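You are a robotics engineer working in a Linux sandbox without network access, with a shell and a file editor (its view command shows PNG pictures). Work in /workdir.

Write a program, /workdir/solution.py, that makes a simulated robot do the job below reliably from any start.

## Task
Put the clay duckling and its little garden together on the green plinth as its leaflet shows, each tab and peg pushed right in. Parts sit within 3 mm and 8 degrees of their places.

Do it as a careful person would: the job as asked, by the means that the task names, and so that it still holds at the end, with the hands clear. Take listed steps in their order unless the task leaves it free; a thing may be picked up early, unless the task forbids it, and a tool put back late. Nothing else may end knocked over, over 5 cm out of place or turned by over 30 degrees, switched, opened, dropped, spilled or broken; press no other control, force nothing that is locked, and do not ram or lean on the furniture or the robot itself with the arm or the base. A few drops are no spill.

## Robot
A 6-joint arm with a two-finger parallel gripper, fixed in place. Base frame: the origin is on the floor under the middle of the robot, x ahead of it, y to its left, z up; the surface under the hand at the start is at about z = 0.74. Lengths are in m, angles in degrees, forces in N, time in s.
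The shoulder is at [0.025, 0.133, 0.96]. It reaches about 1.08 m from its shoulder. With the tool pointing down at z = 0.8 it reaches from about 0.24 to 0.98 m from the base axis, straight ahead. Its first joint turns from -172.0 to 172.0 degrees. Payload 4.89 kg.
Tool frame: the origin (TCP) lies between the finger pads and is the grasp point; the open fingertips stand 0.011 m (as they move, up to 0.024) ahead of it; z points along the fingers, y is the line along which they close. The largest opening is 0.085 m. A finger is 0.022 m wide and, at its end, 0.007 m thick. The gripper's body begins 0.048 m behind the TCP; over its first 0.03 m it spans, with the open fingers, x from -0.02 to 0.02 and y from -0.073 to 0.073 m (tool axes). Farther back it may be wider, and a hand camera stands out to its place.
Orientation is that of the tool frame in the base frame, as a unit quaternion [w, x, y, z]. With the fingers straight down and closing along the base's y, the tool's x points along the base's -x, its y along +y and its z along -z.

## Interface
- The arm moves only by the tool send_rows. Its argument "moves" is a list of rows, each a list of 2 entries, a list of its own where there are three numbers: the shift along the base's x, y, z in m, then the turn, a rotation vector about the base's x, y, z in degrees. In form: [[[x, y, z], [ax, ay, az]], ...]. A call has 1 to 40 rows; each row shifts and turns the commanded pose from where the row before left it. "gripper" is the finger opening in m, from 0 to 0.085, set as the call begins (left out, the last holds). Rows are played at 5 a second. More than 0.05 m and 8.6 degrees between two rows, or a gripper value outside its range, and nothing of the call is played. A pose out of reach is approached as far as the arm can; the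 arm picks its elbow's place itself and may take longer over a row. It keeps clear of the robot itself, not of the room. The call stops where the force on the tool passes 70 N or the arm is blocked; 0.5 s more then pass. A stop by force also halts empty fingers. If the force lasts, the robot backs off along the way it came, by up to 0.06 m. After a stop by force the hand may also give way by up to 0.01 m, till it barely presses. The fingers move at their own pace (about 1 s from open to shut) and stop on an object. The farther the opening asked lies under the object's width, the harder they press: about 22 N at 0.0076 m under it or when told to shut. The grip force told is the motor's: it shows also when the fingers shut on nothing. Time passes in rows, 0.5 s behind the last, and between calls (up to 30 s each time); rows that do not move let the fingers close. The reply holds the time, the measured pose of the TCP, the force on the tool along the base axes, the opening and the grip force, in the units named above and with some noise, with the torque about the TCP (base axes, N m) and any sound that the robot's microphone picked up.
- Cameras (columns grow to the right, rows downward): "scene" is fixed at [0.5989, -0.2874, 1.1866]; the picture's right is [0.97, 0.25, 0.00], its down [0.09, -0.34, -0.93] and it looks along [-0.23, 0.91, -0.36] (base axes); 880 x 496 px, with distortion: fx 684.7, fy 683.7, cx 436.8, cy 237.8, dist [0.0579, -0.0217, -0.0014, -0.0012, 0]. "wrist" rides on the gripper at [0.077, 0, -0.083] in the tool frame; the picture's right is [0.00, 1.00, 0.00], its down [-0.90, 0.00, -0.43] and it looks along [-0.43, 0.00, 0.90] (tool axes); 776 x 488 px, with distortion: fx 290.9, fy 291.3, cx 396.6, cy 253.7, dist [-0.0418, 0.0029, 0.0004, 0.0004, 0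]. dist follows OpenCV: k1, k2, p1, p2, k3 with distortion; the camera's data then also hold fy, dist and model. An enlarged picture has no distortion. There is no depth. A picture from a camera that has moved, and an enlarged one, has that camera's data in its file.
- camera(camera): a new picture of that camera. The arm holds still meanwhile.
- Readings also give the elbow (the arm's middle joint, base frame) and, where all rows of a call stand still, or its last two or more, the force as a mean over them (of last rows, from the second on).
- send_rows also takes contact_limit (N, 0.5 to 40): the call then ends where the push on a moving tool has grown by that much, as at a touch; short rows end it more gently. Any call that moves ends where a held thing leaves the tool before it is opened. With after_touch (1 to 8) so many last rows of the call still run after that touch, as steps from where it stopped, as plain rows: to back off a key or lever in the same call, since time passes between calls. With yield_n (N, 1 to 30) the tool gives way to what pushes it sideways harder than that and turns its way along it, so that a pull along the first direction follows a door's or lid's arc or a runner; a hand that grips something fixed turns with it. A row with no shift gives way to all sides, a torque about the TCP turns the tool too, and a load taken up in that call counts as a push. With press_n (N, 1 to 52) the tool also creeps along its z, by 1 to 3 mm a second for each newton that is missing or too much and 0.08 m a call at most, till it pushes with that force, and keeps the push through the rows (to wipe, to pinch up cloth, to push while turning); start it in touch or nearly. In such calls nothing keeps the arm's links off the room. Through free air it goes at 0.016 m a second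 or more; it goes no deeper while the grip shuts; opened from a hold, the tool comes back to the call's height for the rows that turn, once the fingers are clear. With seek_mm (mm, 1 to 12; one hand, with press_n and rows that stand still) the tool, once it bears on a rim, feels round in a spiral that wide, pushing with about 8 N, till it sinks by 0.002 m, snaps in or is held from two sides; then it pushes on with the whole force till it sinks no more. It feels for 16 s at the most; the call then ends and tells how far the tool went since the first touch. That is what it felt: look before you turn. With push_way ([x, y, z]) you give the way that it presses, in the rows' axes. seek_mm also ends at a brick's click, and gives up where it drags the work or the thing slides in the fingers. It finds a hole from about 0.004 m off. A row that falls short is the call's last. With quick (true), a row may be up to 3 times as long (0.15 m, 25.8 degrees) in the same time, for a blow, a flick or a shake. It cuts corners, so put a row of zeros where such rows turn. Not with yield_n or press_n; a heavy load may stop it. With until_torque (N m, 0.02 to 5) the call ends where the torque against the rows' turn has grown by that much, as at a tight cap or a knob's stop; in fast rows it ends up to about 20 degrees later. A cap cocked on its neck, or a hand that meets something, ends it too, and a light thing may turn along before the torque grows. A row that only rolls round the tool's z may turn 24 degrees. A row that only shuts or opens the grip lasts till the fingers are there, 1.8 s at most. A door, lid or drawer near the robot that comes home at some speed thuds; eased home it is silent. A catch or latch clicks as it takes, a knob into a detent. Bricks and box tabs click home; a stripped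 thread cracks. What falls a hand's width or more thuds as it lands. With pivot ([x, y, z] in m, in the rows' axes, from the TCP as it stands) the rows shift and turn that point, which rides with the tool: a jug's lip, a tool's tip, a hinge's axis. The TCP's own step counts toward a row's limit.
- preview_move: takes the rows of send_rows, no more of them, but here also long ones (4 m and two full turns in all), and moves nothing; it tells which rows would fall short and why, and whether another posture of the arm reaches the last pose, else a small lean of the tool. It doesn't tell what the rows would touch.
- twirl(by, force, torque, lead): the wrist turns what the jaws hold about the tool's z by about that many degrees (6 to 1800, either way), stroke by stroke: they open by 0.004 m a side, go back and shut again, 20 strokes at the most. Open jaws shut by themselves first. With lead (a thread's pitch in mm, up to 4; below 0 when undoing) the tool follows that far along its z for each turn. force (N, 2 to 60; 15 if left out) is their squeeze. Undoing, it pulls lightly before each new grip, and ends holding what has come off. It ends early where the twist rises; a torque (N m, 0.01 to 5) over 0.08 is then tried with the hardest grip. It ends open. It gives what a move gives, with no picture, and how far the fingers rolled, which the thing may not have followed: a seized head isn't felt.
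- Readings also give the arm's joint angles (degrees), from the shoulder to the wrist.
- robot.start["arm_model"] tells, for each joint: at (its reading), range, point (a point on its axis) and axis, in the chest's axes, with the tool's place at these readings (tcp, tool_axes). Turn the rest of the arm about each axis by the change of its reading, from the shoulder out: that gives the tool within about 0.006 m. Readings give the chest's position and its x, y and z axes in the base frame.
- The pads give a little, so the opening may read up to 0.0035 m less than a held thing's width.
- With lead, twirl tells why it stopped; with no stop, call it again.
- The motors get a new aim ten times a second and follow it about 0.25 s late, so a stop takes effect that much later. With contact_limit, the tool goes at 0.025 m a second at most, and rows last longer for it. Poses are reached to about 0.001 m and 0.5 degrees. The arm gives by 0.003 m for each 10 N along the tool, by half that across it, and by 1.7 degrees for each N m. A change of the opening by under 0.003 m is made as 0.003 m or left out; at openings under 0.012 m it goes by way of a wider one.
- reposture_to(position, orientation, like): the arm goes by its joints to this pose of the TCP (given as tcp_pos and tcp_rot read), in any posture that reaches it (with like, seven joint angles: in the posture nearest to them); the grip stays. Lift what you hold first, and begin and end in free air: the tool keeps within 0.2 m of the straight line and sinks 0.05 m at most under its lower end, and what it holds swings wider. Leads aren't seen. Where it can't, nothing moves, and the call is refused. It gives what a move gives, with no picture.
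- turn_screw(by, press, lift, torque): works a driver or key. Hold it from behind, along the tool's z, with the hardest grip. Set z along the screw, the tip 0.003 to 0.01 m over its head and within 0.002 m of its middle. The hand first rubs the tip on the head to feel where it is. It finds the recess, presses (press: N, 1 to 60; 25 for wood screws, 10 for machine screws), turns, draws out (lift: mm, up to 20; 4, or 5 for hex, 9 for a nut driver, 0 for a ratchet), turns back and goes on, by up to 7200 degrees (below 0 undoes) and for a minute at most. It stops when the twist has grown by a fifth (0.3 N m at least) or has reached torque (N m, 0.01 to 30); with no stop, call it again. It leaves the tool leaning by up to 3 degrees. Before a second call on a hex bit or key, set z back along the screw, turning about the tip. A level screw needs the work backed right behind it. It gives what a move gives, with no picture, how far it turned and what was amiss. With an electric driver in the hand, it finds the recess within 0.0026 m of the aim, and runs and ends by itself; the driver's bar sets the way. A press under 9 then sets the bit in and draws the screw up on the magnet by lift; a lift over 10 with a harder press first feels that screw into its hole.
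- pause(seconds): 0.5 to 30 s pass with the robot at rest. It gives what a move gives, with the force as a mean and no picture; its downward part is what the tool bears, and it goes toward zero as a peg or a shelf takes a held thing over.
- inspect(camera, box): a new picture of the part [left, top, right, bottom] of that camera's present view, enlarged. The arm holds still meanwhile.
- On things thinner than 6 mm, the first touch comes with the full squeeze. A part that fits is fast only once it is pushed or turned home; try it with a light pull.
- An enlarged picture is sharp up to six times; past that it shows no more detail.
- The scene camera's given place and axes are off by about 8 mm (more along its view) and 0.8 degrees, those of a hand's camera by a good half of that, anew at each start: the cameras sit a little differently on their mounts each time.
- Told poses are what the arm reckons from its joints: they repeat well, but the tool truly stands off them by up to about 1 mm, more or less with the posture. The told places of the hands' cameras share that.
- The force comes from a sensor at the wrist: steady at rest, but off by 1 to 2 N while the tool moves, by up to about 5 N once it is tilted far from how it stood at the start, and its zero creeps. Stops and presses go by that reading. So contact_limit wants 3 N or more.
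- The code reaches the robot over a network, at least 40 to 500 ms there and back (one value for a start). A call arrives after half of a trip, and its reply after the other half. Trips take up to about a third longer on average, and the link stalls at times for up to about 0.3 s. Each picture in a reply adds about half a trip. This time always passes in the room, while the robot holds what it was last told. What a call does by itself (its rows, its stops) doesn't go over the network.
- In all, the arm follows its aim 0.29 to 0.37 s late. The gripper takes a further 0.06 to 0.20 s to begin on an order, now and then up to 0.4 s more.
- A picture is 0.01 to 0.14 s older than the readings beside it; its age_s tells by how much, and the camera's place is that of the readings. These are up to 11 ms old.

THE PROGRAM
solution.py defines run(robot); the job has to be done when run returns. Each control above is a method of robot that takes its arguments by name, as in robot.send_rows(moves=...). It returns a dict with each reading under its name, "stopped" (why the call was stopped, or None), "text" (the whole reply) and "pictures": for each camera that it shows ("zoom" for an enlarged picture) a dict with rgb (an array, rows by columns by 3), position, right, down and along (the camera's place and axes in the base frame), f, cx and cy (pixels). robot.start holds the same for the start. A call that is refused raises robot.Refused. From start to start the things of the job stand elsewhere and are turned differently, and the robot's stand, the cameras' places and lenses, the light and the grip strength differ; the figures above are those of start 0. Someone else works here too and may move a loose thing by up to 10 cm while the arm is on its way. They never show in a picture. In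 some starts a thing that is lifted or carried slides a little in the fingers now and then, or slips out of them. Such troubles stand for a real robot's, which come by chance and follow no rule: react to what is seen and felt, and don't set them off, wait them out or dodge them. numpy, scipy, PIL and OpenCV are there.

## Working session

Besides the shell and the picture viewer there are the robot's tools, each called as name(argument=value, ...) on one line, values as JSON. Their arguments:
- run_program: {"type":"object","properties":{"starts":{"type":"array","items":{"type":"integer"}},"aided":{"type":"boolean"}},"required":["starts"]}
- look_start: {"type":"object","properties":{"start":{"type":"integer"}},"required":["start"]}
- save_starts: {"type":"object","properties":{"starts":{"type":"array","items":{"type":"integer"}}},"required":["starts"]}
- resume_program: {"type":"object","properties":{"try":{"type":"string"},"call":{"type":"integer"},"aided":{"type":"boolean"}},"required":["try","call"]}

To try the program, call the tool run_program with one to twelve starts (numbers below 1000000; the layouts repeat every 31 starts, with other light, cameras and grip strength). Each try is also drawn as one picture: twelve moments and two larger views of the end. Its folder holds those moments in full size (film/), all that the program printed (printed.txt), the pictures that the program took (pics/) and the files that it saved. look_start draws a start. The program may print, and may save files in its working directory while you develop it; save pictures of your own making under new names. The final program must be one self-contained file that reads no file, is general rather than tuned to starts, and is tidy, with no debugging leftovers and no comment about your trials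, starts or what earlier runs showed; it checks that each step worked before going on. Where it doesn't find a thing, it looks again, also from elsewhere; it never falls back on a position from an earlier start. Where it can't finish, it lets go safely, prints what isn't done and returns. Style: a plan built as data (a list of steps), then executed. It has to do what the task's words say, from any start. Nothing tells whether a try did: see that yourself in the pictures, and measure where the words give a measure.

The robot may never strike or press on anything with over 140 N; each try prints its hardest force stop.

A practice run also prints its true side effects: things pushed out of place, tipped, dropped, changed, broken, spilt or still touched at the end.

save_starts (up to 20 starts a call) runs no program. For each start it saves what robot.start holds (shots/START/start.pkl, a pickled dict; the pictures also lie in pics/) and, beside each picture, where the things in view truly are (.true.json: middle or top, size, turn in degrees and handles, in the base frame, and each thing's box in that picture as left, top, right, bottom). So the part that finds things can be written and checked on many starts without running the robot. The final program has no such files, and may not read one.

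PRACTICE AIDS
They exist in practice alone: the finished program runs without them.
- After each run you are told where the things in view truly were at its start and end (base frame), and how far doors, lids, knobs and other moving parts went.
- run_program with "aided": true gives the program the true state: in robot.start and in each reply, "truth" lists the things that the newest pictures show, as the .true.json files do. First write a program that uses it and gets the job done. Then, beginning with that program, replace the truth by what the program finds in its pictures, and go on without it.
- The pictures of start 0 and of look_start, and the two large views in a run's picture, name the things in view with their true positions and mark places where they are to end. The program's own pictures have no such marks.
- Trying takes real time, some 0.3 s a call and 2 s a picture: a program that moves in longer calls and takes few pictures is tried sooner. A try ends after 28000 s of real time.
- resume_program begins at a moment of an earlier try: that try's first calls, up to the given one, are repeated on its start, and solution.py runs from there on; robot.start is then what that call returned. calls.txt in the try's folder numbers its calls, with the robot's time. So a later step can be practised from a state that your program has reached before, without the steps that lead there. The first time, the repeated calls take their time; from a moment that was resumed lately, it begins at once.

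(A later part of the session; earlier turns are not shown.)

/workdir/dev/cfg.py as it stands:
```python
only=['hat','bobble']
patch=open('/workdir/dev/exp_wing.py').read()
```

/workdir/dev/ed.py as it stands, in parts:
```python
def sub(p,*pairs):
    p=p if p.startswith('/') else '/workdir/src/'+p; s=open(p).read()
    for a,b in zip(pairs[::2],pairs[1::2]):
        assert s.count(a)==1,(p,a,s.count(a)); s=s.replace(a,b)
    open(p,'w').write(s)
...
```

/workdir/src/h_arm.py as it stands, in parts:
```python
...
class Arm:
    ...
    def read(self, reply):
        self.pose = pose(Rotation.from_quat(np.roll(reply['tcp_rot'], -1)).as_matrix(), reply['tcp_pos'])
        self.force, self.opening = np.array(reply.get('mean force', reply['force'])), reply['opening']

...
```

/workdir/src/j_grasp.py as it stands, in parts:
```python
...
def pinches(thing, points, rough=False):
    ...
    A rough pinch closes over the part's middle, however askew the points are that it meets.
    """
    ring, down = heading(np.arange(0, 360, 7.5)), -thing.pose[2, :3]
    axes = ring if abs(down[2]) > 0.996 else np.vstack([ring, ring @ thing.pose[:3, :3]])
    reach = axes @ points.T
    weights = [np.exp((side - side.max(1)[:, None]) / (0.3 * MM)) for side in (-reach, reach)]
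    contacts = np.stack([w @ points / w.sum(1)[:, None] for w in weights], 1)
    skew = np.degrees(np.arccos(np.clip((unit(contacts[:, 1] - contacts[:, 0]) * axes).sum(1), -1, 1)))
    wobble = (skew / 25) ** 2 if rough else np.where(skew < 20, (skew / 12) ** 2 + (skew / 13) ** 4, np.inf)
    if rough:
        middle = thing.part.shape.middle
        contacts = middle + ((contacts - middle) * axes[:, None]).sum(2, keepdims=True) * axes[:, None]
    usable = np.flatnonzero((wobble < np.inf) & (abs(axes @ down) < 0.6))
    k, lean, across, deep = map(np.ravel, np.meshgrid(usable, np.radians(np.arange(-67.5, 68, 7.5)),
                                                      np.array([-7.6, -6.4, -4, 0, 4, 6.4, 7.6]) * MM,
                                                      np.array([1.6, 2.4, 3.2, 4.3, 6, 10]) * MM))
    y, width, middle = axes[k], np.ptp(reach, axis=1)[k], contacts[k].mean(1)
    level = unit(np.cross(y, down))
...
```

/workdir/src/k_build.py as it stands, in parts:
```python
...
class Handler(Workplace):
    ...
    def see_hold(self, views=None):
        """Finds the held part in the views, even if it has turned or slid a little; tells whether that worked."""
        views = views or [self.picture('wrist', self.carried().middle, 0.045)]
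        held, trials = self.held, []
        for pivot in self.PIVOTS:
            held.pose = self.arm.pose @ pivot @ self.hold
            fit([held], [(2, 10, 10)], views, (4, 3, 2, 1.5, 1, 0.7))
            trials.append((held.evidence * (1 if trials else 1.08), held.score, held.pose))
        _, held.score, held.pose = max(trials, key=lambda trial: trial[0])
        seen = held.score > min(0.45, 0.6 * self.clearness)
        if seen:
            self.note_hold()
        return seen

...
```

```bash
cd /workdir && cat src/i_shop.py src/h_arm.py
```

```text
# ---------------------------------------------------------------- the workplace as the robot knows it

def gaze(target, directions, distance, rights):
    """Tool poses whose camera sees the target from those directions, a little above the fingers."""
    own = frames(Y, LENS[:3, :3] @ [0, -0.18, 1], LENS[:3, 3])
    return frames(rights, -directions, target + directions * distance) @ inv(own)


class Workplace:
    """Keeps track of where everything is, moves the arm through it and looks at it.

    The hold is the held part's pose in the tool frame; done has the part of each finished step by the step's name.
    The more setbacks there have been in a step, the more the places to look from are varied.
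    """
    SURVEY = [(0.26, -0.17), (0.26, 0.09), (0.02, 0.09), (-0.21, 0.11), (-0.21, -0.16), (0.02, -0.17)]
    HUB = np.array([0.08, -0.28, 0])

    def __init__(self, robot):
        self.robot, self.arm = robot, Arm(robot)
        self.mounts, self.gains = {'wrist': np.eye(4), 'scene': np.eye(4)}, {'wrist': 1.0, 'scene': 1.0}
        self.scene_pose = View(robot.start['pictures']['scene']).told
        self.mat = self.leaflet = self.plinth = self.held = self.hold = None
        self.blocks, self.loose, self.done = [], [], {}
        self.calibrated, self.outdated, self.setbacks = False, True, 0
        self.chance = np.random.default_rng(0)

    @property
    def built(self):
        return list(self.done.values())

    def carried(self):
        """The held part, where it is now."""
        self.held.pose = self.arm.pose @ self.hold
        return self.held

    # ------------------------------------------------------------ moving

    def obstacles(self, but=()):
        boxes = [(self.mat.pose, *corners) for corners in FURNITURE]
        balls = [rim(*box, 0.015) for box in [(T, [low[0], low[1], 0], high * [0.6, 1, 1]) for T, low, high in boxes[2:4]]]
        if self.plinth is None:
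            boxes += [(self.mat.pose, np.array([-1, -0.35, -1]), np.array([1, 1, 0.13])),
                      (self.mat.pose, np.array([-0.25, 0.2, -1]), np.array([1, 1, 0.28]))]
            return Obstacles(TABLE, boxes, balls)
        sheet = (self.leaflet.pose, np.array([-0.212, -0.003, -0.01]), np.array([0.212, 0.12, 0.303]))
        slabs = [(t.pose, t.part.shape.corners[0].min(0), t.part.shape.corners[0].max(0) - BRUSH * Z)
                 for t in [self.plinth, *self.blocks]]
        post = np.array([[x, 10, z, 4.6] for x in (-2.2, 2.2) for z in range(24, POST_TOP - 1, 5)]) * MM
        balls += [rim(sheet[0] @ turn(X, 90), [-0.212, -0.01, -0.1], [0.212, 0.303, 0.003], 0.012)]
        balls += [rim(*slab, 0.006) for slab in slabs] + [moved(post, self.plinth.pose)]
        balls += [moved(t.part.beads + [0, 0, 0, 0 if t.near else MM], t.pose)
                  for t in self.built + self.loose if t not in but]
        return Obstacles(TABLE - BRUSH, boxes + [sheet] + slabs, balls)

    def held_beads(self):
        return None if self.held is None else moved(self.held.part.beads, self.hold)

    def go(self, T, opening=None):
        """Takes the tool to a pose by a free path, with the fingers set on the way."""
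        widest = max(self.arm.opening, opening or 0)
        path = route(self.arm.aim, T, self.obstacles(), apply(self.mat.pose, self.HUB), widest, self.held_beads())
        if path is None:
            raise Setback('there is no free path')
        self.arm.play(path, **({} if opening is None else {'gripper': opening}))

    # ------------------------------------------------------------ looking

    def hand(self):
        opening = self.arm.opening
        pieces = [*corners(hand_boxes(opening - 1.5 * MM, fingertip(opening) + MM)) / MM,
                  prism((80, 80, -330), (80, 80, -95))]
        return Thing(Part('hand', 'dark', [('dark', piece) for piece in pieces]), self.arm.pose)

    def picture(self, camera, point=None, half=None):
        """A new view; given a point, enlarged to show half a picture's height (m) round it."""
        start = self.robot.start['pictures'][camera]
        size = np.array(start['rgb'].shape[1::-1])
        low, high = np.zeros(2), size
        if point is not None:
            told = self.arm.pose @ LENS if camera == 'wrist' else self.scene_pose
            local = apply(inv(told @ self.mounts[camera]), point)
            extent = np.clip(half / local[2] * start['f'] * size / size[1], size / 14, size / 2)
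            middle = np.clip(local[:2] / local[2] * start['f'] + [start['cx'], start['cy']], extent, size - extent)
            low, high = middle - extent, middle + extent
        box = np.clip([low, high], 0, size).round(1).ravel().tolist()
        picture = self.robot.inspect(camera=camera, box=box)['pictures']['zoom']
        view = View(picture, self.mounts[camera], self.gains[camera], (0.3 if camera == 'wrist' else 0.8) * MM)
        view.hand = self.hand()
        if self.held is not None:
            self.carried()
        self.screen([view])
        return view

    def screen(self, views):
        """Tells the views what may hide things, and which of their pixels show open ground."""
        fixed = [t for t in [self.leaflet, self.plinth, *self.blocks, self.held] if t is not None]
        for view in views:
            view.screens = [view.hand, *fixed, *self.built, *self.loose]
            if self.leaflet is not None:
                pixels = np.stack(np.meshgrid(*[np.arange(1.5, n, 4) for n in view.size]), -1)
                floor = view.on_level(pixels, TABLE).reshape(-1, 3)
                free = box_gap(apply(inv(self.mat.pose), floor), *WORK_AREA) < 0
                for thing in [view.hand, self.leaflet, *self.built, *self.loose]:
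                    free[free] = ~thing.hides(view.eye, floor[free])
                free = cv2.erode(free.reshape(pixels.shape[:2]).astype(np.uint8), np.ones((3, 3)))
                view.ground = cv2.resize(free, tuple(view.size), interpolation=cv2.INTER_NEAREST) > 0

    def view_from_near(self, target, distance, half=None, tilt=20, others=(), but=None, turned=False):
        """Goes where the hand's camera sees the target well and unlike the other views, and takes a picture."""
        tilts, azimuths, rolls = np.reshape(np.meshgrid([1, 12, 24, 36, 48], range(0, 360, 24), range(0, 360, 24)), (3, -1))
        directions = heading(azimuths) * np.sin(np.radians(tilts))[:, None] + np.outer(np.cos(np.radians(tilts)), Z)
        T = gaze(target, directions, distance, heading(rolls))
        q = joints_for(T)
        gap = self.obstacles().gap(T, 0.085, held=self.held_beads())
        cost = abs(tilts - tilt) / 40 + np.nan_to_num(abs(q - joints_for(self.arm.aim)).max(1)) / 200
        cost += np.where((gap > 12 * MM) & (spare_range(q) > 4), 0, 100) + np.maximum(1 - spare_range(q) / 15, 0)
        cost += self.chance.random(len(T)) * min(self.setbacks, 5) * 0.4
        for view in others:
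            cost += 2.5 * np.maximum(1 - np.degrees(np.arccos(directions @ unit(view.eye - target) * 0.999)) / 48, 0)
            cost += turned * np.maximum(T[:, :3, 1] @ view.pose[:3, 0], 0) * 3
        if self.plinth is not None:
            ring = target + 12 * MM * np.vstack([heading(np.arange(0, 360, 60)), 0 * Z])
            for direction in np.unique(directions, axis=0):
                eye = target + distance * direction
                behind = ring - np.outer((ring[:, 2] - TABLE) / direction[2], direction) + 8 * MM * (ring - target) / 0.012
                bad = self.leaflet.hides(eye, behind) | (box_gap(apply(inv(self.mat.pose), behind), *WORK_AREA) > 0)
                hidden = np.any([t.hides(eye, ring) for t in [self.leaflet, self.plinth, *self.blocks, *self.built,
                                                             *self.loose] if t is not but], axis=0)
                cost[(directions == direction).all(1)] += 2 * hidden.mean() + 1.5 * bad.mean()
        if cost.min() >= 100:
            raise Setback('no place to look from')
        self.go(T[cost.argmin()], None if self.held else 0.085)
        return self.picture('wrist', None if half is None else target, half)

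    def find_mat(self):
        """Finds the mat from where the arm stands, then again from above it."""
        def seen_in(views, cell):
            mat = locate(MAT, views, np.zeros(3), 1.3, cell)
            if mat.score > 0.12:
                self.mat = Thing(MAT, mat.pose @ turn(Z, 180 * (mat.pose[:3, 1] @ mat.pose[:3, 3] < 0)))
            return mat.score > 0.12

        for _ in range(4):
            if seen_in([self.picture('scene'), self.picture('wrist')], 8 * MM):
                above = [self.view_from_near(apply(self.mat.pose, np.array([0.05, -0.05, 0])), 0.44, tilt=0)]
                self.balance('wrist', above)
                if seen_in(above, 6 * MM):
                    return fit([self.mat], [UPRIGHT], above, (20, 12, 8, 5, 3))
            else:
                at = self.arm.aim[:3, 3]
                self.arm.line(shift(0.04 * Z - 0.15 * at * [1, 1, 0]) @ turn(Z, 20, at) @ self.arm.aim)
        raise Setback('the mat is not to be seen')

    def balance(self, camera, views):
        """Sets a camera's colours by the bare wood in front of the mat."""
        wood = apply(self.mat.pose, np.array([[x, y, 0] for x in np.arange(-0.28, 0.5, 0.02) for y in (-0.2, -0.26, -0.32)]))
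        samples = np.vstack([view.colours(view.project(wood)[None])[0][view.shows(view.project(wood))] for view in views])
        samples = samples[likeness(hue_of(samples), PAINT_NAMES.index('wood')) > 0.3]
        if len(samples) > 20:
            gain = np.float32([147, 111, 73]) / np.median(samples / samples.sum(1)[:, None], 0) / np.median(samples.sum(1))
            self.gains[camera] *= gain
            for view in views:
                view.rgb *= gain

    def find_fixtures(self, views):
        """Finds the mat, the leaflet, the blocks and the plinth."""
        fit([self.mat], [UPRIGHT], views, (30, 20, 10, 5, 3, 2))
        guesses = [Thing(LEAFLET, self.mat.pose @ shift([x, 0.165, 0]) @ LEAN) for x in np.arange(-0.02, 0.24, 0.03)]
        for guess in guesses:
            fit([guess], [(30, 2, 2)], views[:4], (20, 14, 9, 5, 3))
        self.leaflet = max(guesses, key=lambda guess: guess.score)
        self.screen(views)
        blocks = [locate(block, views, self.mat.middle - 0.1 * self.mat.pose[:3, 0], 0.36, 4 * MM) for block in BLOCKS]
        self.blocks = blocks
        plinth = locate(PLINTH, views, self.mat.middle, 0.4, 4 * MM)
        guesses = [Thing(PLINTH, plinth.pose @ turn(Z, a)) for a in (0, 180)]
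        if BODY.name in self.done:
            guesses = [min(guesses, key=lambda guess: turn_between(guess.pose, self.plinth.pose))]
        for view in views:
            view.screens = [view.hand, self.leaflet]
        for guess in blocks + guesses:
            fit([guess], [UPRIGHT], views, (8, 5, 3, 2, 1.5))
        plinth = max(guesses, key=lambda guess: guess.score)
        if plinth.score < 0.3:
            raise Setback('the plinth is not to be seen')
        self.plinth = self.plinth or plinth
        self.move(self.plinth, plinth.pose)
        self.screen(views)

    def move(self, fixture, T):
        """Notes a new pose of a block, or of the plinth with all that is built on it."""
        change = T @ inv(fixture.pose)
        for thing in [fixture, *self.built] if fixture is self.plinth else [fixture]:
            thing.pose = change @ thing.pose

    def follow(self, fixture, views):
        """Brings the pose of the plinth or a block up to date; tells whether the views show it near where it was."""
        noted, trials = fixture.pose, []
        starts = [(0 * X, (1.5, 0.05, 1), ())] + [(way, (6, 0.05, 4), (8, 6)) for way in (X, -X, Y, -Y)]
        for way, leeway, farther in starts:
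            fixture.pose = noted @ shift(6 * MM * way)
            fit([fixture], [leeway], views, (*farther, 4, 3, 2, 1.2, 0.8))
            trials.append((fixture.score * (0.9 if farther else 1), fixture.pose))
            if trials[0][0] > 0.7:
                break
        fixture.pose, (fixture.score, found) = noted, max(trials, key=lambda trial: trial[0])
        if fixture.score > 0.5:
            self.move(fixture, found)
        return fixture.score > 0.5

    def calibrate(self, views):
        """Corrects the mounts of both cameras against the plinth and the other fixtures."""
        near = []
        for _ in range(4):
            near.append(self.view_from_near(self.plinth.middle - 0.03 * Z, 0.3, 0.1, 30, near, self.plinth, True))
        fixtures = [self.plinth, self.mat, *self.blocks]
        fit(fixtures, [(10, 0.1, 2)] * len(fixtures), views + near, (10, 7, 5, 3, 2, 1.5, 1, 0.8), mount=(6, 0.6, 0.6))
        self.mounts['wrist'] = near[0].mount
        scene = [self.picture('scene')]
        self.balance('scene', scene)
        fit([self.mat], [STILL], scene, (45, 35, 25, 18, 12, 8), mount=(10, 0.8, 0.8))
        self.mounts['scene'] = scene[0].mount
        scene.append(self.picture('scene', self.plinth.middle, 0.1))
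        fit(fixtures, [STILL] * len(fixtures), scene, (10, 7, 5, 3, 2, 1.5, 1), mount=(8, 0.5, 0.5))
        self.mounts['scene'] = scene[0].mount

    def survey(self):
        """Looks over the whole table from above and notes everything on it anew."""
        if not self.calibrated:
            self.find_mat()
        places = np.pad(self.SURVEY + self.chance.uniform(-0.015, 0.015, (6, 2)) * min(self.setbacks, 4), ((0, 0), (0, 1)))
        views = [self.view_from_near(place, 0.36, tilt=0) for place in apply(self.mat.pose, places)]
        self.loose = []
        if not self.calibrated:
            self.balance('wrist', views)
        self.find_fixtures(views)
        if not self.calibrated:
            self.take_stock(views, self.mat.middle, 1.0, 2)
            self.calibrate(views)
            self.calibrated, self.loose = True, []
        self.take_stock(views, self.mat.middle, 1.0, 4)
        self.outdated = False

    def take_stock(self, views, centre, radius, tries):
        """Finds and lists the loose parts within a radius of a point; those that the views can't show stay as noted."""
        def showing(point):
            usable = [v for v in views if v.shows(v.project(point), 12) and not v.screened(point[None])[0]]
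            return sorted(usable, key=lambda v: np.linalg.norm((v.eye - point)[:2]))[:3]

        def landing(view, pixel):
            low, high = (view.on_level(pixel, TABLE + height) for height in (14 * MM, 33 * MM))
            return high if any(t.hides(view.eye, low[None])[0] for t in [self.plinth, *self.blocks]) else low

        def add(paint, point, guesses=()):
            seen = showing(point)
            thing = identify(paint, seen, point, tries, guesses) if seen else None
            if thing is None:
                return
            thing.near = len(seen) > 1 and max(pixel_size(v, point) for v in seen) < 0.5 * MM
            if thing.score > (0.3 if thing.near else 0.2) and not any(
                    other.part.shape.depth(apply(inv(other.pose), thing.middle[None]))[0] < 0
                    for other in self.loose + self.built):
                found.append(thing)
                self.loose.append(thing)
                self.screen(views)

        former, found = [t for t in self.loose if np.linalg.norm((t.middle - centre)[:2]) < radius], []
        self.loose = [t for t in self.loose if t not in former]
        self.screen(views)
        for thing in sorted(former, key=lambda t: -t.part.shape.radius):
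            if len(showing(thing.middle)) < 2:
                self.loose.append(thing)
                self.screen(views)
            else:
                add(thing.part.paint, thing.middle, [thing])
        for paint in dict.fromkeys(part.paint for part in sorted(LOOSE_PARTS, key=lambda p: -p.shape.radius)):
            tried = []
            while True:
                spots = [(area * pixel_size(view, point) ** 2 * view.rays(at)[2] ** 2, point) for view in views
                         for at, area in blots(view, paint) for point in [landing(view, at)]
                         if np.linalg.norm((point - centre)[:2]) < radius
                         and all(np.linalg.norm(point - other) > 8 * MM for other in tried)]
                if not spots:
                    break
                tried.append(max(spots, key=lambda spot: spot[0])[1])
                add(paint, tried[-1])
            due = sum(step.part.paint == paint and step.name not in self.done for step in PLAN)
            surplus = sorted((t for t in self.loose if t.part.paint == paint), key=lambda t: -t.score)[due:]
            self.loose = [t for t in self.loose if t not in surplus or t.score > 0.45]
        return [t for t in found if t in self.loose]

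    def examine(self, thing):
        """Two near views of a thing from different sides, with the fixtures in them brought up to date."""
        views = []
        for _ in range(2):
            views.append(self.view_from_near(thing.middle, 0.21, 0.075, 24, views, thing))
        for fixture in [self.plinth, *self.blocks]:
            if fixture.part.shape.depth(apply(inv(fixture.pose), thing.middle[None]))[0] < 0.05:
                self.follow(fixture, views)
        return views

    def find(self, part, point):
        """The loose part of that kind nearest to a point, freshly seen from near."""
        suspects = [t for t in self.loose if t.part is part or (self.setbacks and t.part.paint == part.paint)]
        for suspect in sorted(suspects, key=lambda t: (t.part is not part, np.linalg.norm(t.middle - point))):
            found = self.take_stock(self.examine(suspect), suspect.middle, 0.06, 6)
            found = [t for t in found if t.part is part and t.score > 0.42]
            if found:
                return min(found, key=lambda t: np.linalg.norm(t.middle - suspect.middle))
        self.outdated = True
        raise Setback(f'no {part.name} is to be seen')


# ---------------------------------------------------------------- moving the arm

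class Setback(Exception):
    """Something didn't go as planned; the step is begun anew."""


def straight(A, B, stride):
    """The poses along a straight line from A to B, without A."""
    turning = rotvec(B[:3, :3] @ A[:3, :3].T)
    count = int(max(np.linalg.norm((B - A)[:3, 3]) / stride, np.degrees(np.linalg.norm(turning)) / 7.5) + 0.999)
    return [pose(Rotation.from_rotvec(turning * t).as_matrix() @ A[:3, :3], (A + t * (B - A))[:3, 3])
            for t in np.linspace(0, 1, max(count, 1) + 1)[1:]]


def swung(A, B):
    """The poses from A to B, without A, with all joints turning evenly."""
    ends = joints_for(np.array([A, B]))
    fine = posture(np.linspace(*ends, 60))[0]
    turning = Rotation.from_matrix(fine[1:, :3, :3] @ fine[:-1, :3, :3].swapaxes(1, 2)).magnitude()
    effort = np.maximum(np.linalg.norm(np.diff(fine[:, :3, 3], axis=0), axis=1) / 0.04, np.degrees(turning) / 7.8)
    shares = np.interp(np.linspace(0, effort.sum(), int(effort.sum()) + 2), np.r_[0, np.cumsum(effort)],
                       np.linspace(0, 1, 60))
    return list(posture(ends[0] + np.outer(shares, ends[1] - ends[0]))[0][1:-1]) + [B]


def route(A, B, obstacles, hub, opening, held=None):
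    """A path from A to B that keeps clear of the obstacles: up and toward the hub, across, and down."""
    def via(T, height, pull):
        at = T[:3, 3] + pull * (hub - T[:3, 3]) * [1, 1, 0]
        return pose(T[:3, :3], [at[0], at[1], max(at[2], obstacles.level + height)])

    overreach = 2 + max(-spare_range(joints_for(np.array([A, B]))).min(), 0)
    ends = obstacles.gap(np.array([A, B]), opening, held=held, overreach=overreach)
    best, choice = -6 * MM, None
    options = sorted(itertools.product((0.11, 0.15, 0.19, 0.24, 0.31), (0, 0.15, 0.4, 0.9), (0, 0.15, 0.4, 0.9)),
                     key=lambda o: o[0] + 0.2 * (o[1] + o[2]))
    for height, pull_out, pull_in in options:
        first, second = via(A, height, pull_out), via(B, height, pull_in)
        if spare_range(joints_for(np.array([first, second]))).min() <= 0:
            continue
        path = straight(A, first, 0.025) + swung(first, second) + [second] + straight(second, B, 0.025)
        poses = np.array([A] + path)
        poses = np.array([T for a, b in zip(poses, poses[1:]) for T in straight(a, b, 0.014)])
        from_ends = cdist(poses[:, :3, 3], [A[:3, 3], B[:3, 3]])
        needed = np.minimum(14 * MM, (ends + 0.1 * from_ends).min(1) - 1.5 * MM)
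        gaps = obstacles.gap(poses, opening, held=held, overreach=overreach)
        low = (poses[:, 2, 3] < obstacles.level + 0.085) & (from_ends.min(1) > 0.09)
        spare = (gaps - needed).min() - 4 * MM * low.any()
        if spare >= 0:
            return path
        if spare > best and gaps.min() > min(ends.min() - MM, 2 * MM):
            best, choice = spare, path
    return choice


class Arm:
    """Plays paths on the robot.  The aim is the pose last commanded, the pose the one last read,
    and the tare the force that was read in free air.
    """

    def __init__(self, robot):
        self.robot = robot
        self.read(robot.start)
        self.aim, self.tare = self.pose, self.force

    def read(self, reply):
        self.pose = pose(Rotation.from_quat(np.roll(reply['tcp_rot'], -1)).as_matrix(), reply['tcp_pos'])
        self.force, self.opening = np.array(reply.get('mean force', reply['force'])), reply['opening']

    def play(self, path, touching=False, **options):
        """Follows the poses and comes to rest.  With a contact limit it ends at a touch; any other stop is a setback."""
        path = [self.aim] + list(path) + [path[-1]] * 2
        rows = [[(b - a)[:3, 3].tolist(), np.degrees(rotvec(b[:3, :3] @ a[:3, :3].T)).tolist()]
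                for a, b in zip(path, path[1:])]
        for k in range(0, len(rows), 40):
            reply = self.robot.send_rows(moves=rows[k:k + 40], **options)
            self.read(reply)
            stop = reply['stopped'] or ('out of reach' if 'out of reach' in reply['text'] else None)
            if stop:
                self.aim = self.pose
                if 'contact_limit' in options and 'as much as was asked' in stop:
                    return
                raise Setback(f"the arm was stopped ({stop.split(';')[0]})")
        self.aim = path[-1]
        if not touching:
            error = rotvec(self.pose @ inv(self.aim))
            self.aim = pose(Rotation.from_rotvec(0.3 * error).as_matrix() @ self.aim[:3, :3],
                            (0.7 * self.aim + 0.3 * self.pose)[:3, 3])

    def line(self, T, stride=0.02, **options):
        self.play(straight(self.aim, T, stride), **options)

    def move_by(self, way, stride=0.02, **options):
        self.line(shift(way) @ self.aim, stride, **options)

    def grip(self, opening):
        self.read(self.robot.send_rows(moves=[[[0, 0, 0], [0, 0, 0]]], gripper=float(np.clip(opening, 0, 0.085))))

    def feel(self, direction, way, limit, stride=1.5 * MM):
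        """Moves in short steps, yielding sideways, till the push reaches the limit (N); tells how far it went."""
        start, gone = self.pose[:3, 3], 0
        for _ in range(int(3 * way / stride) + 6):
            force = self.force - self.tare
            push, gone = -force @ direction, (self.pose[:3, 3] - start) @ direction
            side = force + push * direction
            if gone > way - 0.2 * MM or (push > limit and np.linalg.norm(side) < 0.4 * push):
                break
            ahead = min(stride, way - gone, max(limit + 1.5 - push, 0) * 0.3 * MM) * (np.linalg.norm(side) < 3)
            self.move_by(ahead * direction + 0.12 * MM * side, touching=True)
        return gone
```

```bash
cd /workdir && cat src/f_kin.py src/g_room.py dev/main.py dev/harness.py dev/lg.py; cat /tmp/q.py; cat /tmp/q3.py
```

```text
# ---------------------------------------------------------------- the arm's reach

SHOULDER = np.array([0.06, 0, 0.96])
UPPER_ARM, FOREARM, SIDE_STEP, WRIST_STEP, HAND = 0.425, 0.392, 0.134, 0.1, 0.242
JOINT_RANGE = np.array([[-102, 160], [-14, 100], [14, 150], [-30, 220], [24, 142], [-170, 170]])
LENS = pose(np.array([[0, -0.9025, -0.4308], [1, 0, 0], [0, -0.4308, 0.9025]]), [0.077, 0, -0.083])


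def joints_for(T):
    """The six joint angles (degrees) for tool poses, elbow up; not a number where out of reach."""
    R = T[..., :3, :3]
    w = T[..., :3, 3] - HAND * R[..., 2] - SHOULDER
    radius = np.maximum(np.hypot(w[..., 0], w[..., 1]), 0.2)
    pan = np.arctan2(w[..., 1], w[..., 0]) - np.arcsin(SIDE_STEP / radius)
    out = np.stack([np.cos(pan), np.sin(pan), 0 * pan], -1)
    pitch = np.arctan2(-(R[..., 2] * out).sum(-1), -R[..., 2, 2])
    swing = np.arccos(np.clip((R[..., 2] * np.cross(Z, out)).sum(-1), -1, 1))
    step = out * np.cos(pitch)[..., None] - Z * np.sin(pitch)[..., None]
    roll = np.arctan2((R[..., 1] * step).sum(-1), -(R[..., 0] * step).sum(-1))
    w = w - WRIST_STEP * step
    far, high = (w * out).sum(-1), w[..., 2]
    bend = (far ** 2 + high ** 2 - UPPER_ARM ** 2 - FOREARM ** 2) / (2 * UPPER_ARM * FOREARM)
    elbow = np.arccos(np.where(abs(bend) < 1, bend, np.nan))
    lift = np.arctan2(far, high) - np.arctan2(FOREARM * np.sin(elbow), UPPER_ARM + FOREARM * bend)
    return np.degrees(np.stack([pan, lift, elbow, lift + elbow - pitch, swing, roll], -1))


def spare_range(q):
    """The least distance of any joint from the end of its range (degrees); negative if past it."""
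    return np.nan_to_num(np.minimum(q - JOINT_RANGE[:, 0], JOINT_RANGE[:, 1] - q).min(-1), nan=-99)


def posture(q):
    """For rows of joint angles: the tool's poses, and the arm as chains of points from the elbow out."""
    _, lift, elbow, wrist, swing, roll = np.radians(q).T[:, :, None]
    out = heading(q[:, 0])
    side, pitch = np.cross(Z, out), lift + elbow - wrist
    step = out * np.cos(pitch) - Z * np.sin(pitch)
    z = side * np.cos(swing) - np.sin(swing) * (out * np.sin(pitch) + Z * np.cos(pitch))
    x = -step * np.cos(roll) - np.cross(z, step) * np.sin(roll)
    chain = np.cumsum(np.stack([SHOULDER + UPPER_ARM * (out * np.sin(lift) + Z * np.cos(lift)),
                                FOREARM * (out * np.sin(lift + elbow) + Z * np.cos(lift + elbow)),
                                SIDE_STEP * side, WRIST_STEP * step], 1), axis=1)
    return frames(np.cross(z, x), z, chain[:, -1] + HAND * z), chain


def fingertip(opening):
    """How far the fingertips stand ahead of the tool's origin."""
    return np.sqrt(0.0575 ** 2 - (opening / 2 - 0.0057) ** 2) - 0.033


def hand_boxes(opening, tip):
    """The hand's half on the +y side as boxes (low and high corners) in the tool frame, for each opening."""
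    fixed = np.array([[[-11, 0, -38], [11, 7, 0]], [[-8, 0, -40], [8, 12.5, -8]], [[-16, 0, -62], [16, 26, -37]],
                      [[-21, -3, -70], [21, 36, -50]], [[-22, 0, -95], [22, 52, -62]], [[-22, 0, -70], [22, 22, -46]],
                      [[-61, 0, -128], [-32, 21, -78]], [[-22, 0, -105], [22, 67, -72]]]) * MM
    sideways, ahead = np.array([[1, 1, 1, 1, 0.55, 0, 0, 0.2], [1, 1, 1, 1, 0, 0, 0, 0]])[:, :, None, None]
    boxes = fixed + np.multiply.outer(opening / 2, sideways * Y) + np.multiply.outer(tip, ahead * Z)
    boxes[..., 4:, 0, 1] = 0
    return boxes


def corners(boxes):
    """The corners of the boxes and of their mirror images on the -y side."""
    ends = np.array(list(itertools.product((0, 1), repeat=3)))
    points = boxes[..., ends, [0, 1, 2]]
    return np.concatenate([points, points * [1, -1, 1]], axis=-3)


# (x, y, z, radius) in the tool frame: the camera and its bracket, then the wrist
HAND_BALLS = np.array([[83, 0, -96, 27], [52, 0, -112, 15], [0, 0, -118, 47], [0, 0, -145, 48], [0, 0, -180, 54],
                       [0, 0, -212, 58]]) * MM


def hand_bottom(T, opening, slack=0.0):
    """The height of the hand's lowest point at each tool pose."""
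    up = T[:, 2, :3].copy()
    up[:, 1] = -abs(up[:, 1])
    lows = np.empty(len(T))
    for rows in np.array_split(np.arange(len(T)), len(T) // 4000 + 1):
        boxes = hand_boxes(opening[rows] + slack, fingertip(opening[rows]))
        lows[rows] = (boxes * up[rows, None, None]).min(2).sum(-1).min(1)
    return T[:, 2, 3] + np.minimum(lows, (up @ HAND_BALLS[:, :3].T - HAND_BALLS[:, 3]).min(1))


# (weights of the chain's four points, radius)
ARM_BALLS = np.array([[1, 0, 0, 0, 0.09], [0.7, 0.3, 0, 0, 0.07], [0.45, 0.55, 0, 0, 0.065], [0.22, 0.78, 0, 0, 0.06],
                      [0, 1.1, -0.1, 0, 0.075], [0, 0.5, 0.5, 0, 0.06], [0, 0, 1, 0, 0.078], [0, 0, 0.5, 0.5, 0.06],
                      [0, 0, 0, 1, 0.078]])


# ---------------------------------------------------------------- what stands in the way

BRUSH = 1.3 * MM  # flat tops count as lower by this, since the fingertips may brush them


def box_gap(points, low, high):
    """How far points lie outside a box (negative inside)."""
    x, y, z = (np.maximum(low[..., k] - points[..., k], points[..., k] - high[..., k]) for k in range(3))
    outside = np.sqrt(np.maximum(x, 0) ** 2 + np.maximum(y, 0) ** 2 + np.maximum(z, 0) ** 2)
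    return outside + np.minimum(np.maximum(np.maximum(x, y), z), 0)


def moved(balls, T):
    centres = apply(T, balls[:, :3])
    return np.concatenate([centres, np.broadcast_to(balls[:, 3:], (*centres.shape[:-1], 1))], -1)


def rim(T, low, high, spacing):
    """Balls of no size along the upper and the upright edges of a box."""
    top = np.array([[low[0], low[1], high[2]], [high[0], low[1], high[2]], high, [low[0], high[1], high[2]]])
    lines = list(zip(top, np.roll(top, 1, 0))) + [(p, [p[0], p[1], low[2]]) for p in top]
    points = np.vstack([np.linspace(a, b, int(np.linalg.norm(b - a) / spacing) + 1, endpoint=False) for a, b in lines])
    return np.c_[apply(T, points), np.zeros(len(points))]


class Obstacles:
    """Boxes (pose, low corner, high corner) and balls above a level, and how far the robot keeps from them."""
    FAR = 25 * MM

    def __init__(self, level, boxes, balls):
        self.level, self.balls = level, np.vstack(balls)
        self.boxes = [(inv(T), low, high) for T, low, high in boxes]

    def near(self, points, reach):
        """The balls that may lie within reach of any of the points."""
        low, high = points.reshape(-1, 3).min(0), points.reshape(-1, 3).max(0)
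        return self.balls[box_gap(self.balls[:, :3], low, high) < reach + self.balls[:, 3] + self.FAR]

    def from_boxes(self, points, radii=0):
        gap = np.minimum((points[..., 2] - radii).min(1) - self.level, self.FAR)
        for back, low, high in self.boxes:
            gap = np.minimum(gap, (box_gap(apply(back, points), low, high) - radii).min(1))
        return gap

    def from_balls(self, balls):
        """The least gap for each row of balls."""
        gap = self.from_boxes(balls[..., :3], balls[..., 3])
        for ball in balls.swapaxes(0, 1):
            others = self.near(ball[:, :3], ball[:, 3].max())
            if len(others):
                gap = np.minimum(gap, (cdist(ball[:, :3], others[:, :3]) - others[:, 3]).min(1) - ball[:, 3])
        return gap

    def gap(self, T, opening, slack=0.0, sweep=0.0, held=None, overreach=0.0):
        """The least gap round the robot at each tool pose; negative where it collides or doesn't reach.

        The fingers stand wider by the slack, the hand is swept back along its z, and held balls ride with it.
        """
        opening, q = np.broadcast_to(opening, len(T)), joints_for(T)
        gap = np.where(spare_range(q) > -overreach, hand_bottom(T, opening, slack) - self.level, -1)
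        free = np.flatnonzero(gap > 0)
        for rows in (free[k:k + 300] for k in range(0, len(free), 300)):
            boxes = hand_boxes(opening[rows] + slack, fingertip(opening[rows]))
            boxes[..., 0, 2] -= sweep
            points = apply(T[rows], corners(boxes).reshape(len(rows), -1, 3))
            arm = ARM_BALLS[:, :4] @ posture(q[rows])[1]
            balls = [moved(HAND_BALLS, T[rows]), np.dstack([arm, np.tile(ARM_BALLS[:, 4], (len(rows), 1))])]
            balls += [] if held is None else [moved(held, T[rows])]
            least = np.minimum(self.from_boxes(points), self.from_balls(np.hstack(balls)))
            for k in range(boxes.shape[1]):
                others = self.near(points.reshape(len(rows), 2, -1, 8, 3)[:, :, k], 0)
                if len(others):
                    local = apply(inv(T[rows]), others[:, :3]).astype(np.float32)
                    local[..., 1] = abs(local[..., 1])
                    low, high = boxes[:, k, :, None].astype(np.float32).swapaxes(0, 1)
                    least = np.minimum(least, (box_gap(local, low, high) - others[:, 3]).min(1))
            gap[rows] = least
        return gap


# ---- dev: logging wrappers, checkpoints, resume (config in /workdir/dev/cfg.py)
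import os as _os
CFG = {}
exec(open('/workdir/dev/cfg.py').read(), CFG)
_P = {p.name: p for p in LOOSE_PARTS + BLOCKS + [PLINTH, MAT, LEAFLET]}
def dump(w):
    d = lambda t: None if t is None else (t.part.name, t.pose, t.score, t.near)
    s = {k: d(getattr(w, k)) for k in ('mat', 'leaflet', 'plinth', 'held')}
    s.update({k: [d(t) for t in getattr(w, k)] for k in ('blocks', 'loose')})
    s['done'] = {k: d(t) for k, t in w.done.items()}; s['grasp'] = w.grasp and tuple(w.grasp)
    s['plain'] = copy.deepcopy({k: v for k, v in vars(w).items() if k not in s and k not in ('robot', 'arm')})
    s['arm'] = {k: v for k, v in vars(w.arm).items() if k != 'robot'}
    return s
def undump(w, s):
    def mk(d):
        if d is None: return None
        t = Thing(_P[d[0]], d[1]); t.score, t.near = d[2:]; return t
    for k in ('mat', 'leaflet', 'plinth', 'held'): setattr(w, k, mk(s[k]))
    for k in ('blocks', 'loose'): setattr(w, k, [mk(d) for d in s[k]])
    w.done = {k: mk(d) for k, d in s['done'].items()} if 'done' in s else {st.name: mk(d) for st, d in zip(PLAN, s['built'])}
    w.grasp = s.get('grasp') and Grasp(*s['grasp'])
    vars(w).update(copy.deepcopy(s['plain'])); vars(w.arm).update(s['arm'])
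def vs_truth(w, t):
    c = [x for x in (w.robot.truth or []) if np.linalg.norm(t.middle - x['centre']) < .03 and t.part.name in x['name'] and not (t.part.name == 'hat' and 'bobble' in x['name'])]
    s = f"{t.part.name} s{t.score:.2f} t{angle(t.pose[:3, 2], Z):.1f} y{bearing(t.pose[:3, 0]):.1f}" + (f" r{np.degrees(np.arcsin(t.pose[2, 0])):.0f}" if t.part is WING else '')
    if c:
        x = min(c, key=lambda x: np.linalg.norm(t.middle - x['centre'])); s += f" [e{((t.middle - x['centre']) * 1000).round(1)} t{x.get('tilt')} y{x.get('yaw')}]"
    return s
def wrap(cls, name, after=None, before=None):
    if not hasattr(cls, name): return
    f = getattr(cls, name)
    def g(self, *a, **k):
        t0 = _time.process_time(); b = before(self, *a, **k) if before else None
        r = f(self, *a, **k)
        if after:
            m = after(self, r, b, *a, **k)
            if m: say(f"#{self.robot.n} t{self.robot.t:.0f} {name} ({_time.process_time() - t0:.1f}s) {m}")
        return r
    setattr(cls, name, g)
def _ck(w, step=None):
    n = step.name if step else 'end'; w.robot.put('state', n, (w.robot.n, dump(w))); say(f"#{w.robot.n} t{w.robot.t:.0f} == attempt {n}")
def _hd(A, B):
    return f"d{(B[:3, 3] - A[:3, 3]) * 1000} r{np.degrees(rotvec(B @ inv(A)))}"
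def _g(t, g):
    return 'None' if g is None else f"{t.part.name} cost {g.cost:.1f} w{g.width * 1000:.1f} lean {angle((t.pose @ g.pose)[:3, 2], -Z):.0f}>{angle((g.goal @ g.pose)[:3, 2], -Z):.0f} goal z{g.goal[2, 3]:.3f} t{angle(g.goal[:3, 2], Z):.0f} y{g.pose[:3, 1]}"
wrap(Builder, 'regain', before=_ck)
wrap(Builder, 'survey', lambda w, r, b, *a: w.robot.put('state', 'survey', (w.robot.n, dump(w))) or '; '.join(vs_truth(w, t) for t in [w.plinth] + w.loose))
wrap(Builder, 'find', lambda w, r, b, *a: w.robot.put('state', 'found', (w.robot.n, dump(w))) or vs_truth(w, r))
wrap(Builder, 'grasp_for', lambda w, g, b, t, *a: _g(t, g))
wrap(Builder, 'as_held', lambda w, g, b, *a: 'None' if g is None else f"cost {g.cost:.1f}")
wrap(Builder, 'take', lambda w, r, b, *a: f"opening {w.arm.opening * 1000:.1f}")
wrap(Builder, 'see_hold', lambda w, r, b, *a, **k: f'{r} ' + vs_truth(w, w.held) + ' ' + _hd(b, w.hold), lambda w, *a, **k: w.hold)
wrap(Builder, 'read_socket', lambda w, r, b, *a, **k: vs_truth(w, w.carried()))
wrap(Builder, 'follow', lambda w, r, b, f, *a, **k: f'{r} ' + vs_truth(w, f) + ' ' + _hd(b, f.pose), lambda w, f, *a, **k: f.pose)
wrap(Builder, 'compare', lambda w, r, b, st, t, *a: vs_truth(w, t) + ' | ' + vs_truth(w, w.host(st)) + ' err %.1f %.1f %.1f' % tuple(np.array(w.seat_error(st, t)) * [1000, 1000, 1]))
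wrap(Builder, 'lay_down', lambda w, r, b, *a: vs_truth(w, w.loose[-1]))
wrap(Builder, 'review', before=lambda w: say(f'#{w.robot.n} t{w.robot.t:.0f} == attempt review'))
def _f0(a, d, *x, **k): a.trace = (d, a.pose[:3, 3], [])
def _f1(a, r, b, *x, **k):
    tr = a.trace[2]; a.trace = None; return f"gone {r * 1000:.1f}/{x[1] * 1000:.1f}: " + ' '.join(tr)
wrap(Arm, 'feel', _f1, _f0)
def _play(a, r, b, *x, **k):
    tr = getattr(a, 'trace', None)
    if tr:
        f = a.force - a.tare; p = -f @ tr[0]; tr[2].append(f"{(a.pose[:3, 3] - tr[1]) @ tr[0] * 1000:.1f}:{p:.1f}/{np.linalg.norm(f + p * tr[0]):.1f}")
wrap(Arm, 'play', _play)
def print(*a): say('PRINT', *a)
_run, _init = run, Builder.__init__
def run(robot):
    r = Rec(robot); saved = None
    if CFG.get('resume'):
        d, n = CFG['resume']
        with open(f'/workdir/runs/{d}/rec.pkl', 'rb') as f:
            while True:
                x = _pk.load(f)
                if x[0] == 'start': r.start = x[2]; r.put(*x)
                if x[0] == 'state' and x[2][0] == n: saved = x[2][1]; r.n = n; break
    def init(w, robot):
        _init(w, robot)
        if saved: undump(w, saved)
    Builder.__init__ = init
    if CFG.get('only'): PLAN[:] = [s for s in PLAN if s.name in CFG['only']]
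    try:
        if CFG.get('patch'): exec(CFG['patch'], globals())
        _run(r)
        say('END ok')
    except Exception:
        say(_tb.format_exc())
    say('time', r.t, 'wall', r.wall, 'cpu', _time.process_time(), 'rss', __import__('resource').getrusage(0).ru_maxrss // 1000)


# ================================================================ development harness (not part of the final program)
import pickle as _pk, builtins as _b, traceback as _tb, time as _time
_log = open('log.txt', 'w', buffering=1)
def say(*a): _b.print(*a, file=_log)
np.set_printoptions(precision=2, suppress=True, linewidth=200)
class Rec:
    def __init__(s, robot):
        s.r, s.f, s.n, s.t, s.truth = robot, open('rec.pkl', 'wb'), 0, 0, robot.start.get('truth')
        s.wall = {}
        s.start, s.Refused = robot.start, robot.Refused
        s.put('start', {}, dict(robot.start))
    def put(s, *x): _pk.dump(x, s.f); s.f.flush()
    def __getattr__(s, name):
        def call(**k):
            t0 = _time.time(); r = getattr(s.r, name)(**k); s.wall[name] = s.wall.get(name, 0) + _time.time() - t0; s.n += 1; s.t = r.get('t', s.t); s.truth = r.get('truth', s.truth); s.put(name, k, dict(r)); return r
        return call
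def state(w):
    d = lambda t: None if t is None else (t.part.name, t.pose, t.score)
    return dict(mat=d(w.mat), leaflet=d(w.leaflet), plinth=d(w.plinth), held=d(w.held), blocks=[d(t) for t in w.blocks], built=[d(t) for t in w.built],
                loose=[d(t) for t in w.loose], mounts=dict(w.mounts), gains=copy.deepcopy(w.gains), tool=w.arm.pose, opening=w.arm.opening)
# lg.py RUN[,RUN] step-regex [line-regex] [width] [max attempts]
import sys,re
w=int(sys.argv[4]) if len(sys.argv)>4 else 210; mx=int(sys.argv[5]) if len(sys.argv)>5 else 99
for d in sys.argv[1].split(','):
    on=False; k=0; print('-----',d)
    for l in open(f'/workdir/runs/{d}/log.txt'):
        if '== attempt' in l:
            on=bool(re.search(sys.argv[2],l.split('attempt')[1])); k+=on
        if on and k<=mx and re.search(sys.argv[3] if len(sys.argv)>3 and sys.argv[3] else r'^(?!.*(as_held|follow))',l):
            l=re.sub(r' \(\d+\.\ds\)| t\d+(?= )| sd\[.*|; the commanded.*','',l.rstrip()); l=re.sub(r'\s+',' ',l).replace('[ ','[').replace(' ]',']'); print(l[:w])
import sys,resource; sys.path.insert(0,'/workdir/dev')
from rr import *
def desc(x,G):
    if G is None: return None
    return f"{x.part.name} cost {G.cost:.1f} w{G.width*1000:.0f} lean {angle((x.pose@G.pose)[:3,2],-Z):.0f}>{angle((G.goal@G.pose)[:3,2],-Z):.0f} goal t{angle(G.goal[:3,2],Z):.0f} low {(lowest(Thing(x.part,G.goal))-TABLE)*1000:.0f} spare {(hand_bottom((x.pose@G.pose)[None],np.array([G.width]),G.slack)[0]-TABLE)*1000:.1f} y{G.pose[:3,1]}"
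if __name__=='__main__':
  for d in sys.argv[1].split(','):
    R=Run(d,False); w=R.at([s for s in R.states if s[2]['plinth']][0][0]); del R; print('==',d,len(w.loose))
    for t in w.loose: t.near=True
    for st in PLAN:
        c=sorted([t for t in w.loose if t.part is st.part and t.score>.3],key=lambda t:np.linalg.norm(t.middle-w.goals(st)[0][:3,3]))
        if c:
            x=c[0]; t0=time.time()
            try: y,G=w.choose(x,st)
            except Setback: y,G=x,None
            if G is None or y is not x or G.cost>float(sys.argv[2]): print(st.name,round(angle(x.pose[:3,2],Z)),'r%.0f'%np.degrees(np.arcsin(x.pose[2,0])),(apply(inv(w.mat.pose),x.middle)*1000).round(),'OTHER' if y is not x else '',desc(y,G),round(time.time()-t0,1),flush=True)
            w.loose.remove(x)
        else: print(st.name,'MISSING')
        b=Thing(st.part,w.goals(st)[0]); b.near=True; w.done[st.name]=b
  print('rss',resource.getrusage(0).ru_maxrss//1000)
import sys; sys.path.insert(0,'/workdir/dev')
from rr import *
exec(open('/tmp/q.py').read().split("if __name__")[0])
R=Run('013_start0',False); w=R.at([s for s in R.states if s[1]=='right wing'][0][0]); del R
st=PLAN[7]; w.loose=[t for t in w.loose if t.part is not WING]
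def dd(x,G):
    if G is None: return None
    r=WING.grip@G.pose[:3,1]; l=apply(inv(G.pose),WING.grip[[r.argmin(),r.argmax()]])*1000
    return desc(x,G)+f" deep{(fingertip(G.width)*1000-l[:,2]).round(1)} side{l[:,0].round(1)} slack{G.slack*1000}"
for up in WING.rests:
  for yaw in (0,180):
    x=Thing(WING,np.eye(4)); x.pose=lying(WING,turn(Z,yaw)@align(up,Z),w.clearings(x)[0]); x.near=True
    ob=w.obstacles(); print(up,yaw,'edge heights',(apply(x.pose,WING.grip[:2])[:,2]-TABLE)*1000)
    p=picks(x,pinches(x,WING.grip),ob); S=w.stages(x,up,st)
    print('  direct',dd(x,best_grasp(p,w.goals(st),0,st.depth,ob)))
    print('  staged',dd(x,best_grasp(p,*S,0,ob)))
    p=picks(x,pinches(x,WING.stems[0]),ob); print('  stem  ',desc(x,best_grasp(p,*S,0,ob)))
    p=picks(x,pinches(x,WING.shape.points,True),ob); print('  rough ',desc(x,best_grasp(p,*S,0,ob)))
```

```bash
cd /workdir && cat dev/ed.py && python3 - <<'E'
exec(open('/workdir/dev/ed.py').read())
sub('src/j_grasp.py',"""    wobble = (skew / 25) ** 2 if rough else np.where(skew < 20, (skew / 12) ** 2 + (skew / 13) ** 4, np.inf)
""","""    wobble = np.where(rough | (skew < 20), (skew / 15) ** 2 + (axes @ down / 0.25) ** 2, np.inf)
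""")
sub('src/k_build.py',"min(0.45, 0.6 * self.clearness)","min(0.4, 0.6 * self.clearness)")
E
echo > dev/cfg.py; python3 dev/build.py dev/harness.py dev/main.py; python3 /tmp/q3.py
```

```text
def sub(p,*pairs):
    p=p if p.startswith('/') else '/workdir/src/'+p; s=open(p).read()
    for a,b in zip(pairs[::2],pairs[1::2]):
        assert s.count(a)==1,(p,a,s.count(a)); s=s.replace(a,b)
    open(p,'w').write(s)
def between(p,a,b,new):
    p=p if p.startswith('/') else '/workdir/src/'+p; s=open(p).read(); i=s.index(a); j=s.index(b,i+1) if b else len(s)
    open(p,'w').write(s[:i]+new+s[j:])
[0.3  0.95 0.12] 0 edge heights [10.65  3.9 ]
  direct wing cost 13.5 w22 lean 23>13 goal t60 low 49 spare -0.2 y[ 0.97 -0.26  0.  ] deep[1.6 6.7] side[-5.4 -2.6] slack9.000000000000002
  staged wing cost 16.2 w22 lean 10>19 goal t102 low 3 spare -0.5 y[-0.99  0.13 -0.  ] deep[5.3 2.4] side[3.8 4.2] slack9.000000000000002
  stem   wing cost 12.5 w10 lean 5>25 goal t102 low 3 spare 0.4 y[-0.92  0.38  0.  ]
  rough  wing cost 12.2 w23 lean 23>8 goal t102 low 3 spare 0.9 y[ 0.95 -0.28 -0.17]
[0.3  0.95 0.12] 180 edge heights [10.65  3.9 ]
  direct wing cost 12.1 w22 lean 30>14 goal t60 low 49 spare -0.6 y[ 0.97 -0.26  0.  ] deep[1.6 6.3] side[-5.8 -2.2] slack9.000000000000002
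  staged wing cost 16.2 w22 lean 10>19 goal t102 low 3 spare -0.5 y[ 0.99 -0.13  0.  ] deep[2.4 5.3] side[-4.2 -3.8] slack9.000000000000002
  stem   wing cost 12.5 w10 lean 5>25 goal t102 low 3 spare 0.4 y[ 0.92 -0.38 -0.  ]
  rough  wing cost 12.5 w22 lean 3>21 goal t102 low 3 spare 1.4 y[ 0.97 -0.26 -0.  ]
[-0.25  0.96  0.11] 0 edge heights [4.23 9.9 ]
  direct wing cost 9.9 w22 lean 24>7 goal t60 low 49 spare -0.8 y[-0.99 -0.13  0.  ] deep[1.6 4.2] side[4.7 3.3] slack4.500000000000001
  staged wing cost 16.0 w22 lean 7>7 goal t84 low 3 spare -0.4 y[-0.99 -0.13  0.  ] deep[3.2 6.1] side[ 0.2 -0.2] slack9.000000000000002
  stem   wing cost 13.0 w10 lean 0>28 goal t102 low 3 spare 1.1 y[0.97 0.26 0.  ]
  rough  wing cost 11.0 w46 lean 0>0 goal t84 low 0 spare 2.2 y[ 0.03 -0.1   0.99]
[-0.25  0.96  0.11] 180 edge heights [4.23 9.9 ]
  direct wing cost 9.9 w22 lean 24>7 goal t60 low 49 spare -0.8 y[-0.99 -0.13  0.  ] deep[1.6 4.2] side[4.7 3.3] slack4.500000000000001
  staged wing cost 16.0 w22 lean 7>7 goal t84 low 3 spare -0.4 y[-0.99 -0.13  0.  ] deep[3.2 6.1] side[ 0.2 -0.2] slack9.000000000000002
  stem   wing cost 13.0 w10 lean 0>28 goal t102 low 3 spare 1.1 y[-0.97 -0.26  0.  ]
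  rough  wing cost 11.0 w46 lean 0>0 goal t84 low 0 spare 2.2 y[ 0.03 -0.1   0.99]
[ 0.1   0.97 -0.21] 0 edge heights [8.04 5.78]
  direct None
  staged wing cost 9.0 w22 lean 0>0 goal t102 low 3 spare 1.5 y[-0.99  0.1  -0.03] deep[6.6 4.3] side[-0.1  0.1] slack9.000000000000002
  stem   wing cost 7.2 w9 lean 9>9 goal t102 low 0 spare 4.0 y[1. 0. 0.]
  rough  wing cost 7.5 w23 lean 0>0 goal t102 low 0 spare 3.8 y[ 0.99 -0.1   0.03]
[ 0.1   0.97 -0.21] 180 edge heights [8.04 5.78]
  direct wing cost 6.1 w22 lean 37>6 goal t60 low 49 spare -0.6 y[ 0.99 -0.1   0.03] deep[3.2 4.9] side[-4.7 -3.3] slack9.000000000000002
  staged wing cost 9.0 w22 lean 0>0 goal t102 low 3 spare 1.5 y[ 0.99 -0.1   0.03] deep[4.3 6.6] side[-0.1  0.1] slack9.000000000000002
  stem   wing cost 7.2 w9 lean 9>9 goal t102 low 0 spare 4.0 y[1. 0. 0.]
  rough  wing cost 7.5 w23 lean 0>0 goal t102 low 0 spare 3.8 y[ 0.99 -0.1   0.03]
[-0.2   0.97 -0.12] 0 edge heights [4.58 9.11]
  direct wing cost 11.8 w23 lean 32>7 goal t60 low 49 spare -0.9 y[-1.  0.  0.] deep[1.6 1.6] side[6.4 6.4] slack4.500000000000001
  staged wing cost 14.1 w23 lean 12>8 goal t102 low 3 spare -0.9 y[1. 0. 0.] deep[3.2 3.2] side[-4. -4.] slack9.000000000000002
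  stem   wing cost 9.3 w9 lean 12>8 goal t102 low 0 spare 1.6 y[-1.  0.  0.]
  rough  wing cost 10.2 w44 lean 15>3 goal t102 low 0 spare 1.6 y[-0.29 -0.18 -0.94]
[-0.2   0.97 -0.12] 180 edge heights [4.58 9.11]
  direct wing cost 8.0 w22 lean 60>24 goal t60 low 49 spare -0.8 y[0.99 0.13 0.  ] deep[5.  3.2] side[-5.2 -7.6] slack9.000000000000002
  staged wing cost 14.1 w23 lean 12>8 goal t102 low 3 spare -0.9 y[1. 0. 0.] deep[3.2 3.2] side[-4. -4.] slack9.000000000000002
  stem   wing cost 9.3 w9 lean 12>8 goal t102 low 0 spare 1.6 y[-1.  0.  0.]
  rough  wing cost 10.2 w44 lean 15>3 goal t102 low 0 spare 1.6 y[0.29 0.18 0.94]Traceback (most recent call last):
  File "<stdin>", line 2, in <module>
  File "<string>", line 2, in sub
FileNotFoundError: [Errno 2] No such file or directory: '/workdir/src/src/j_grasp.py'
```

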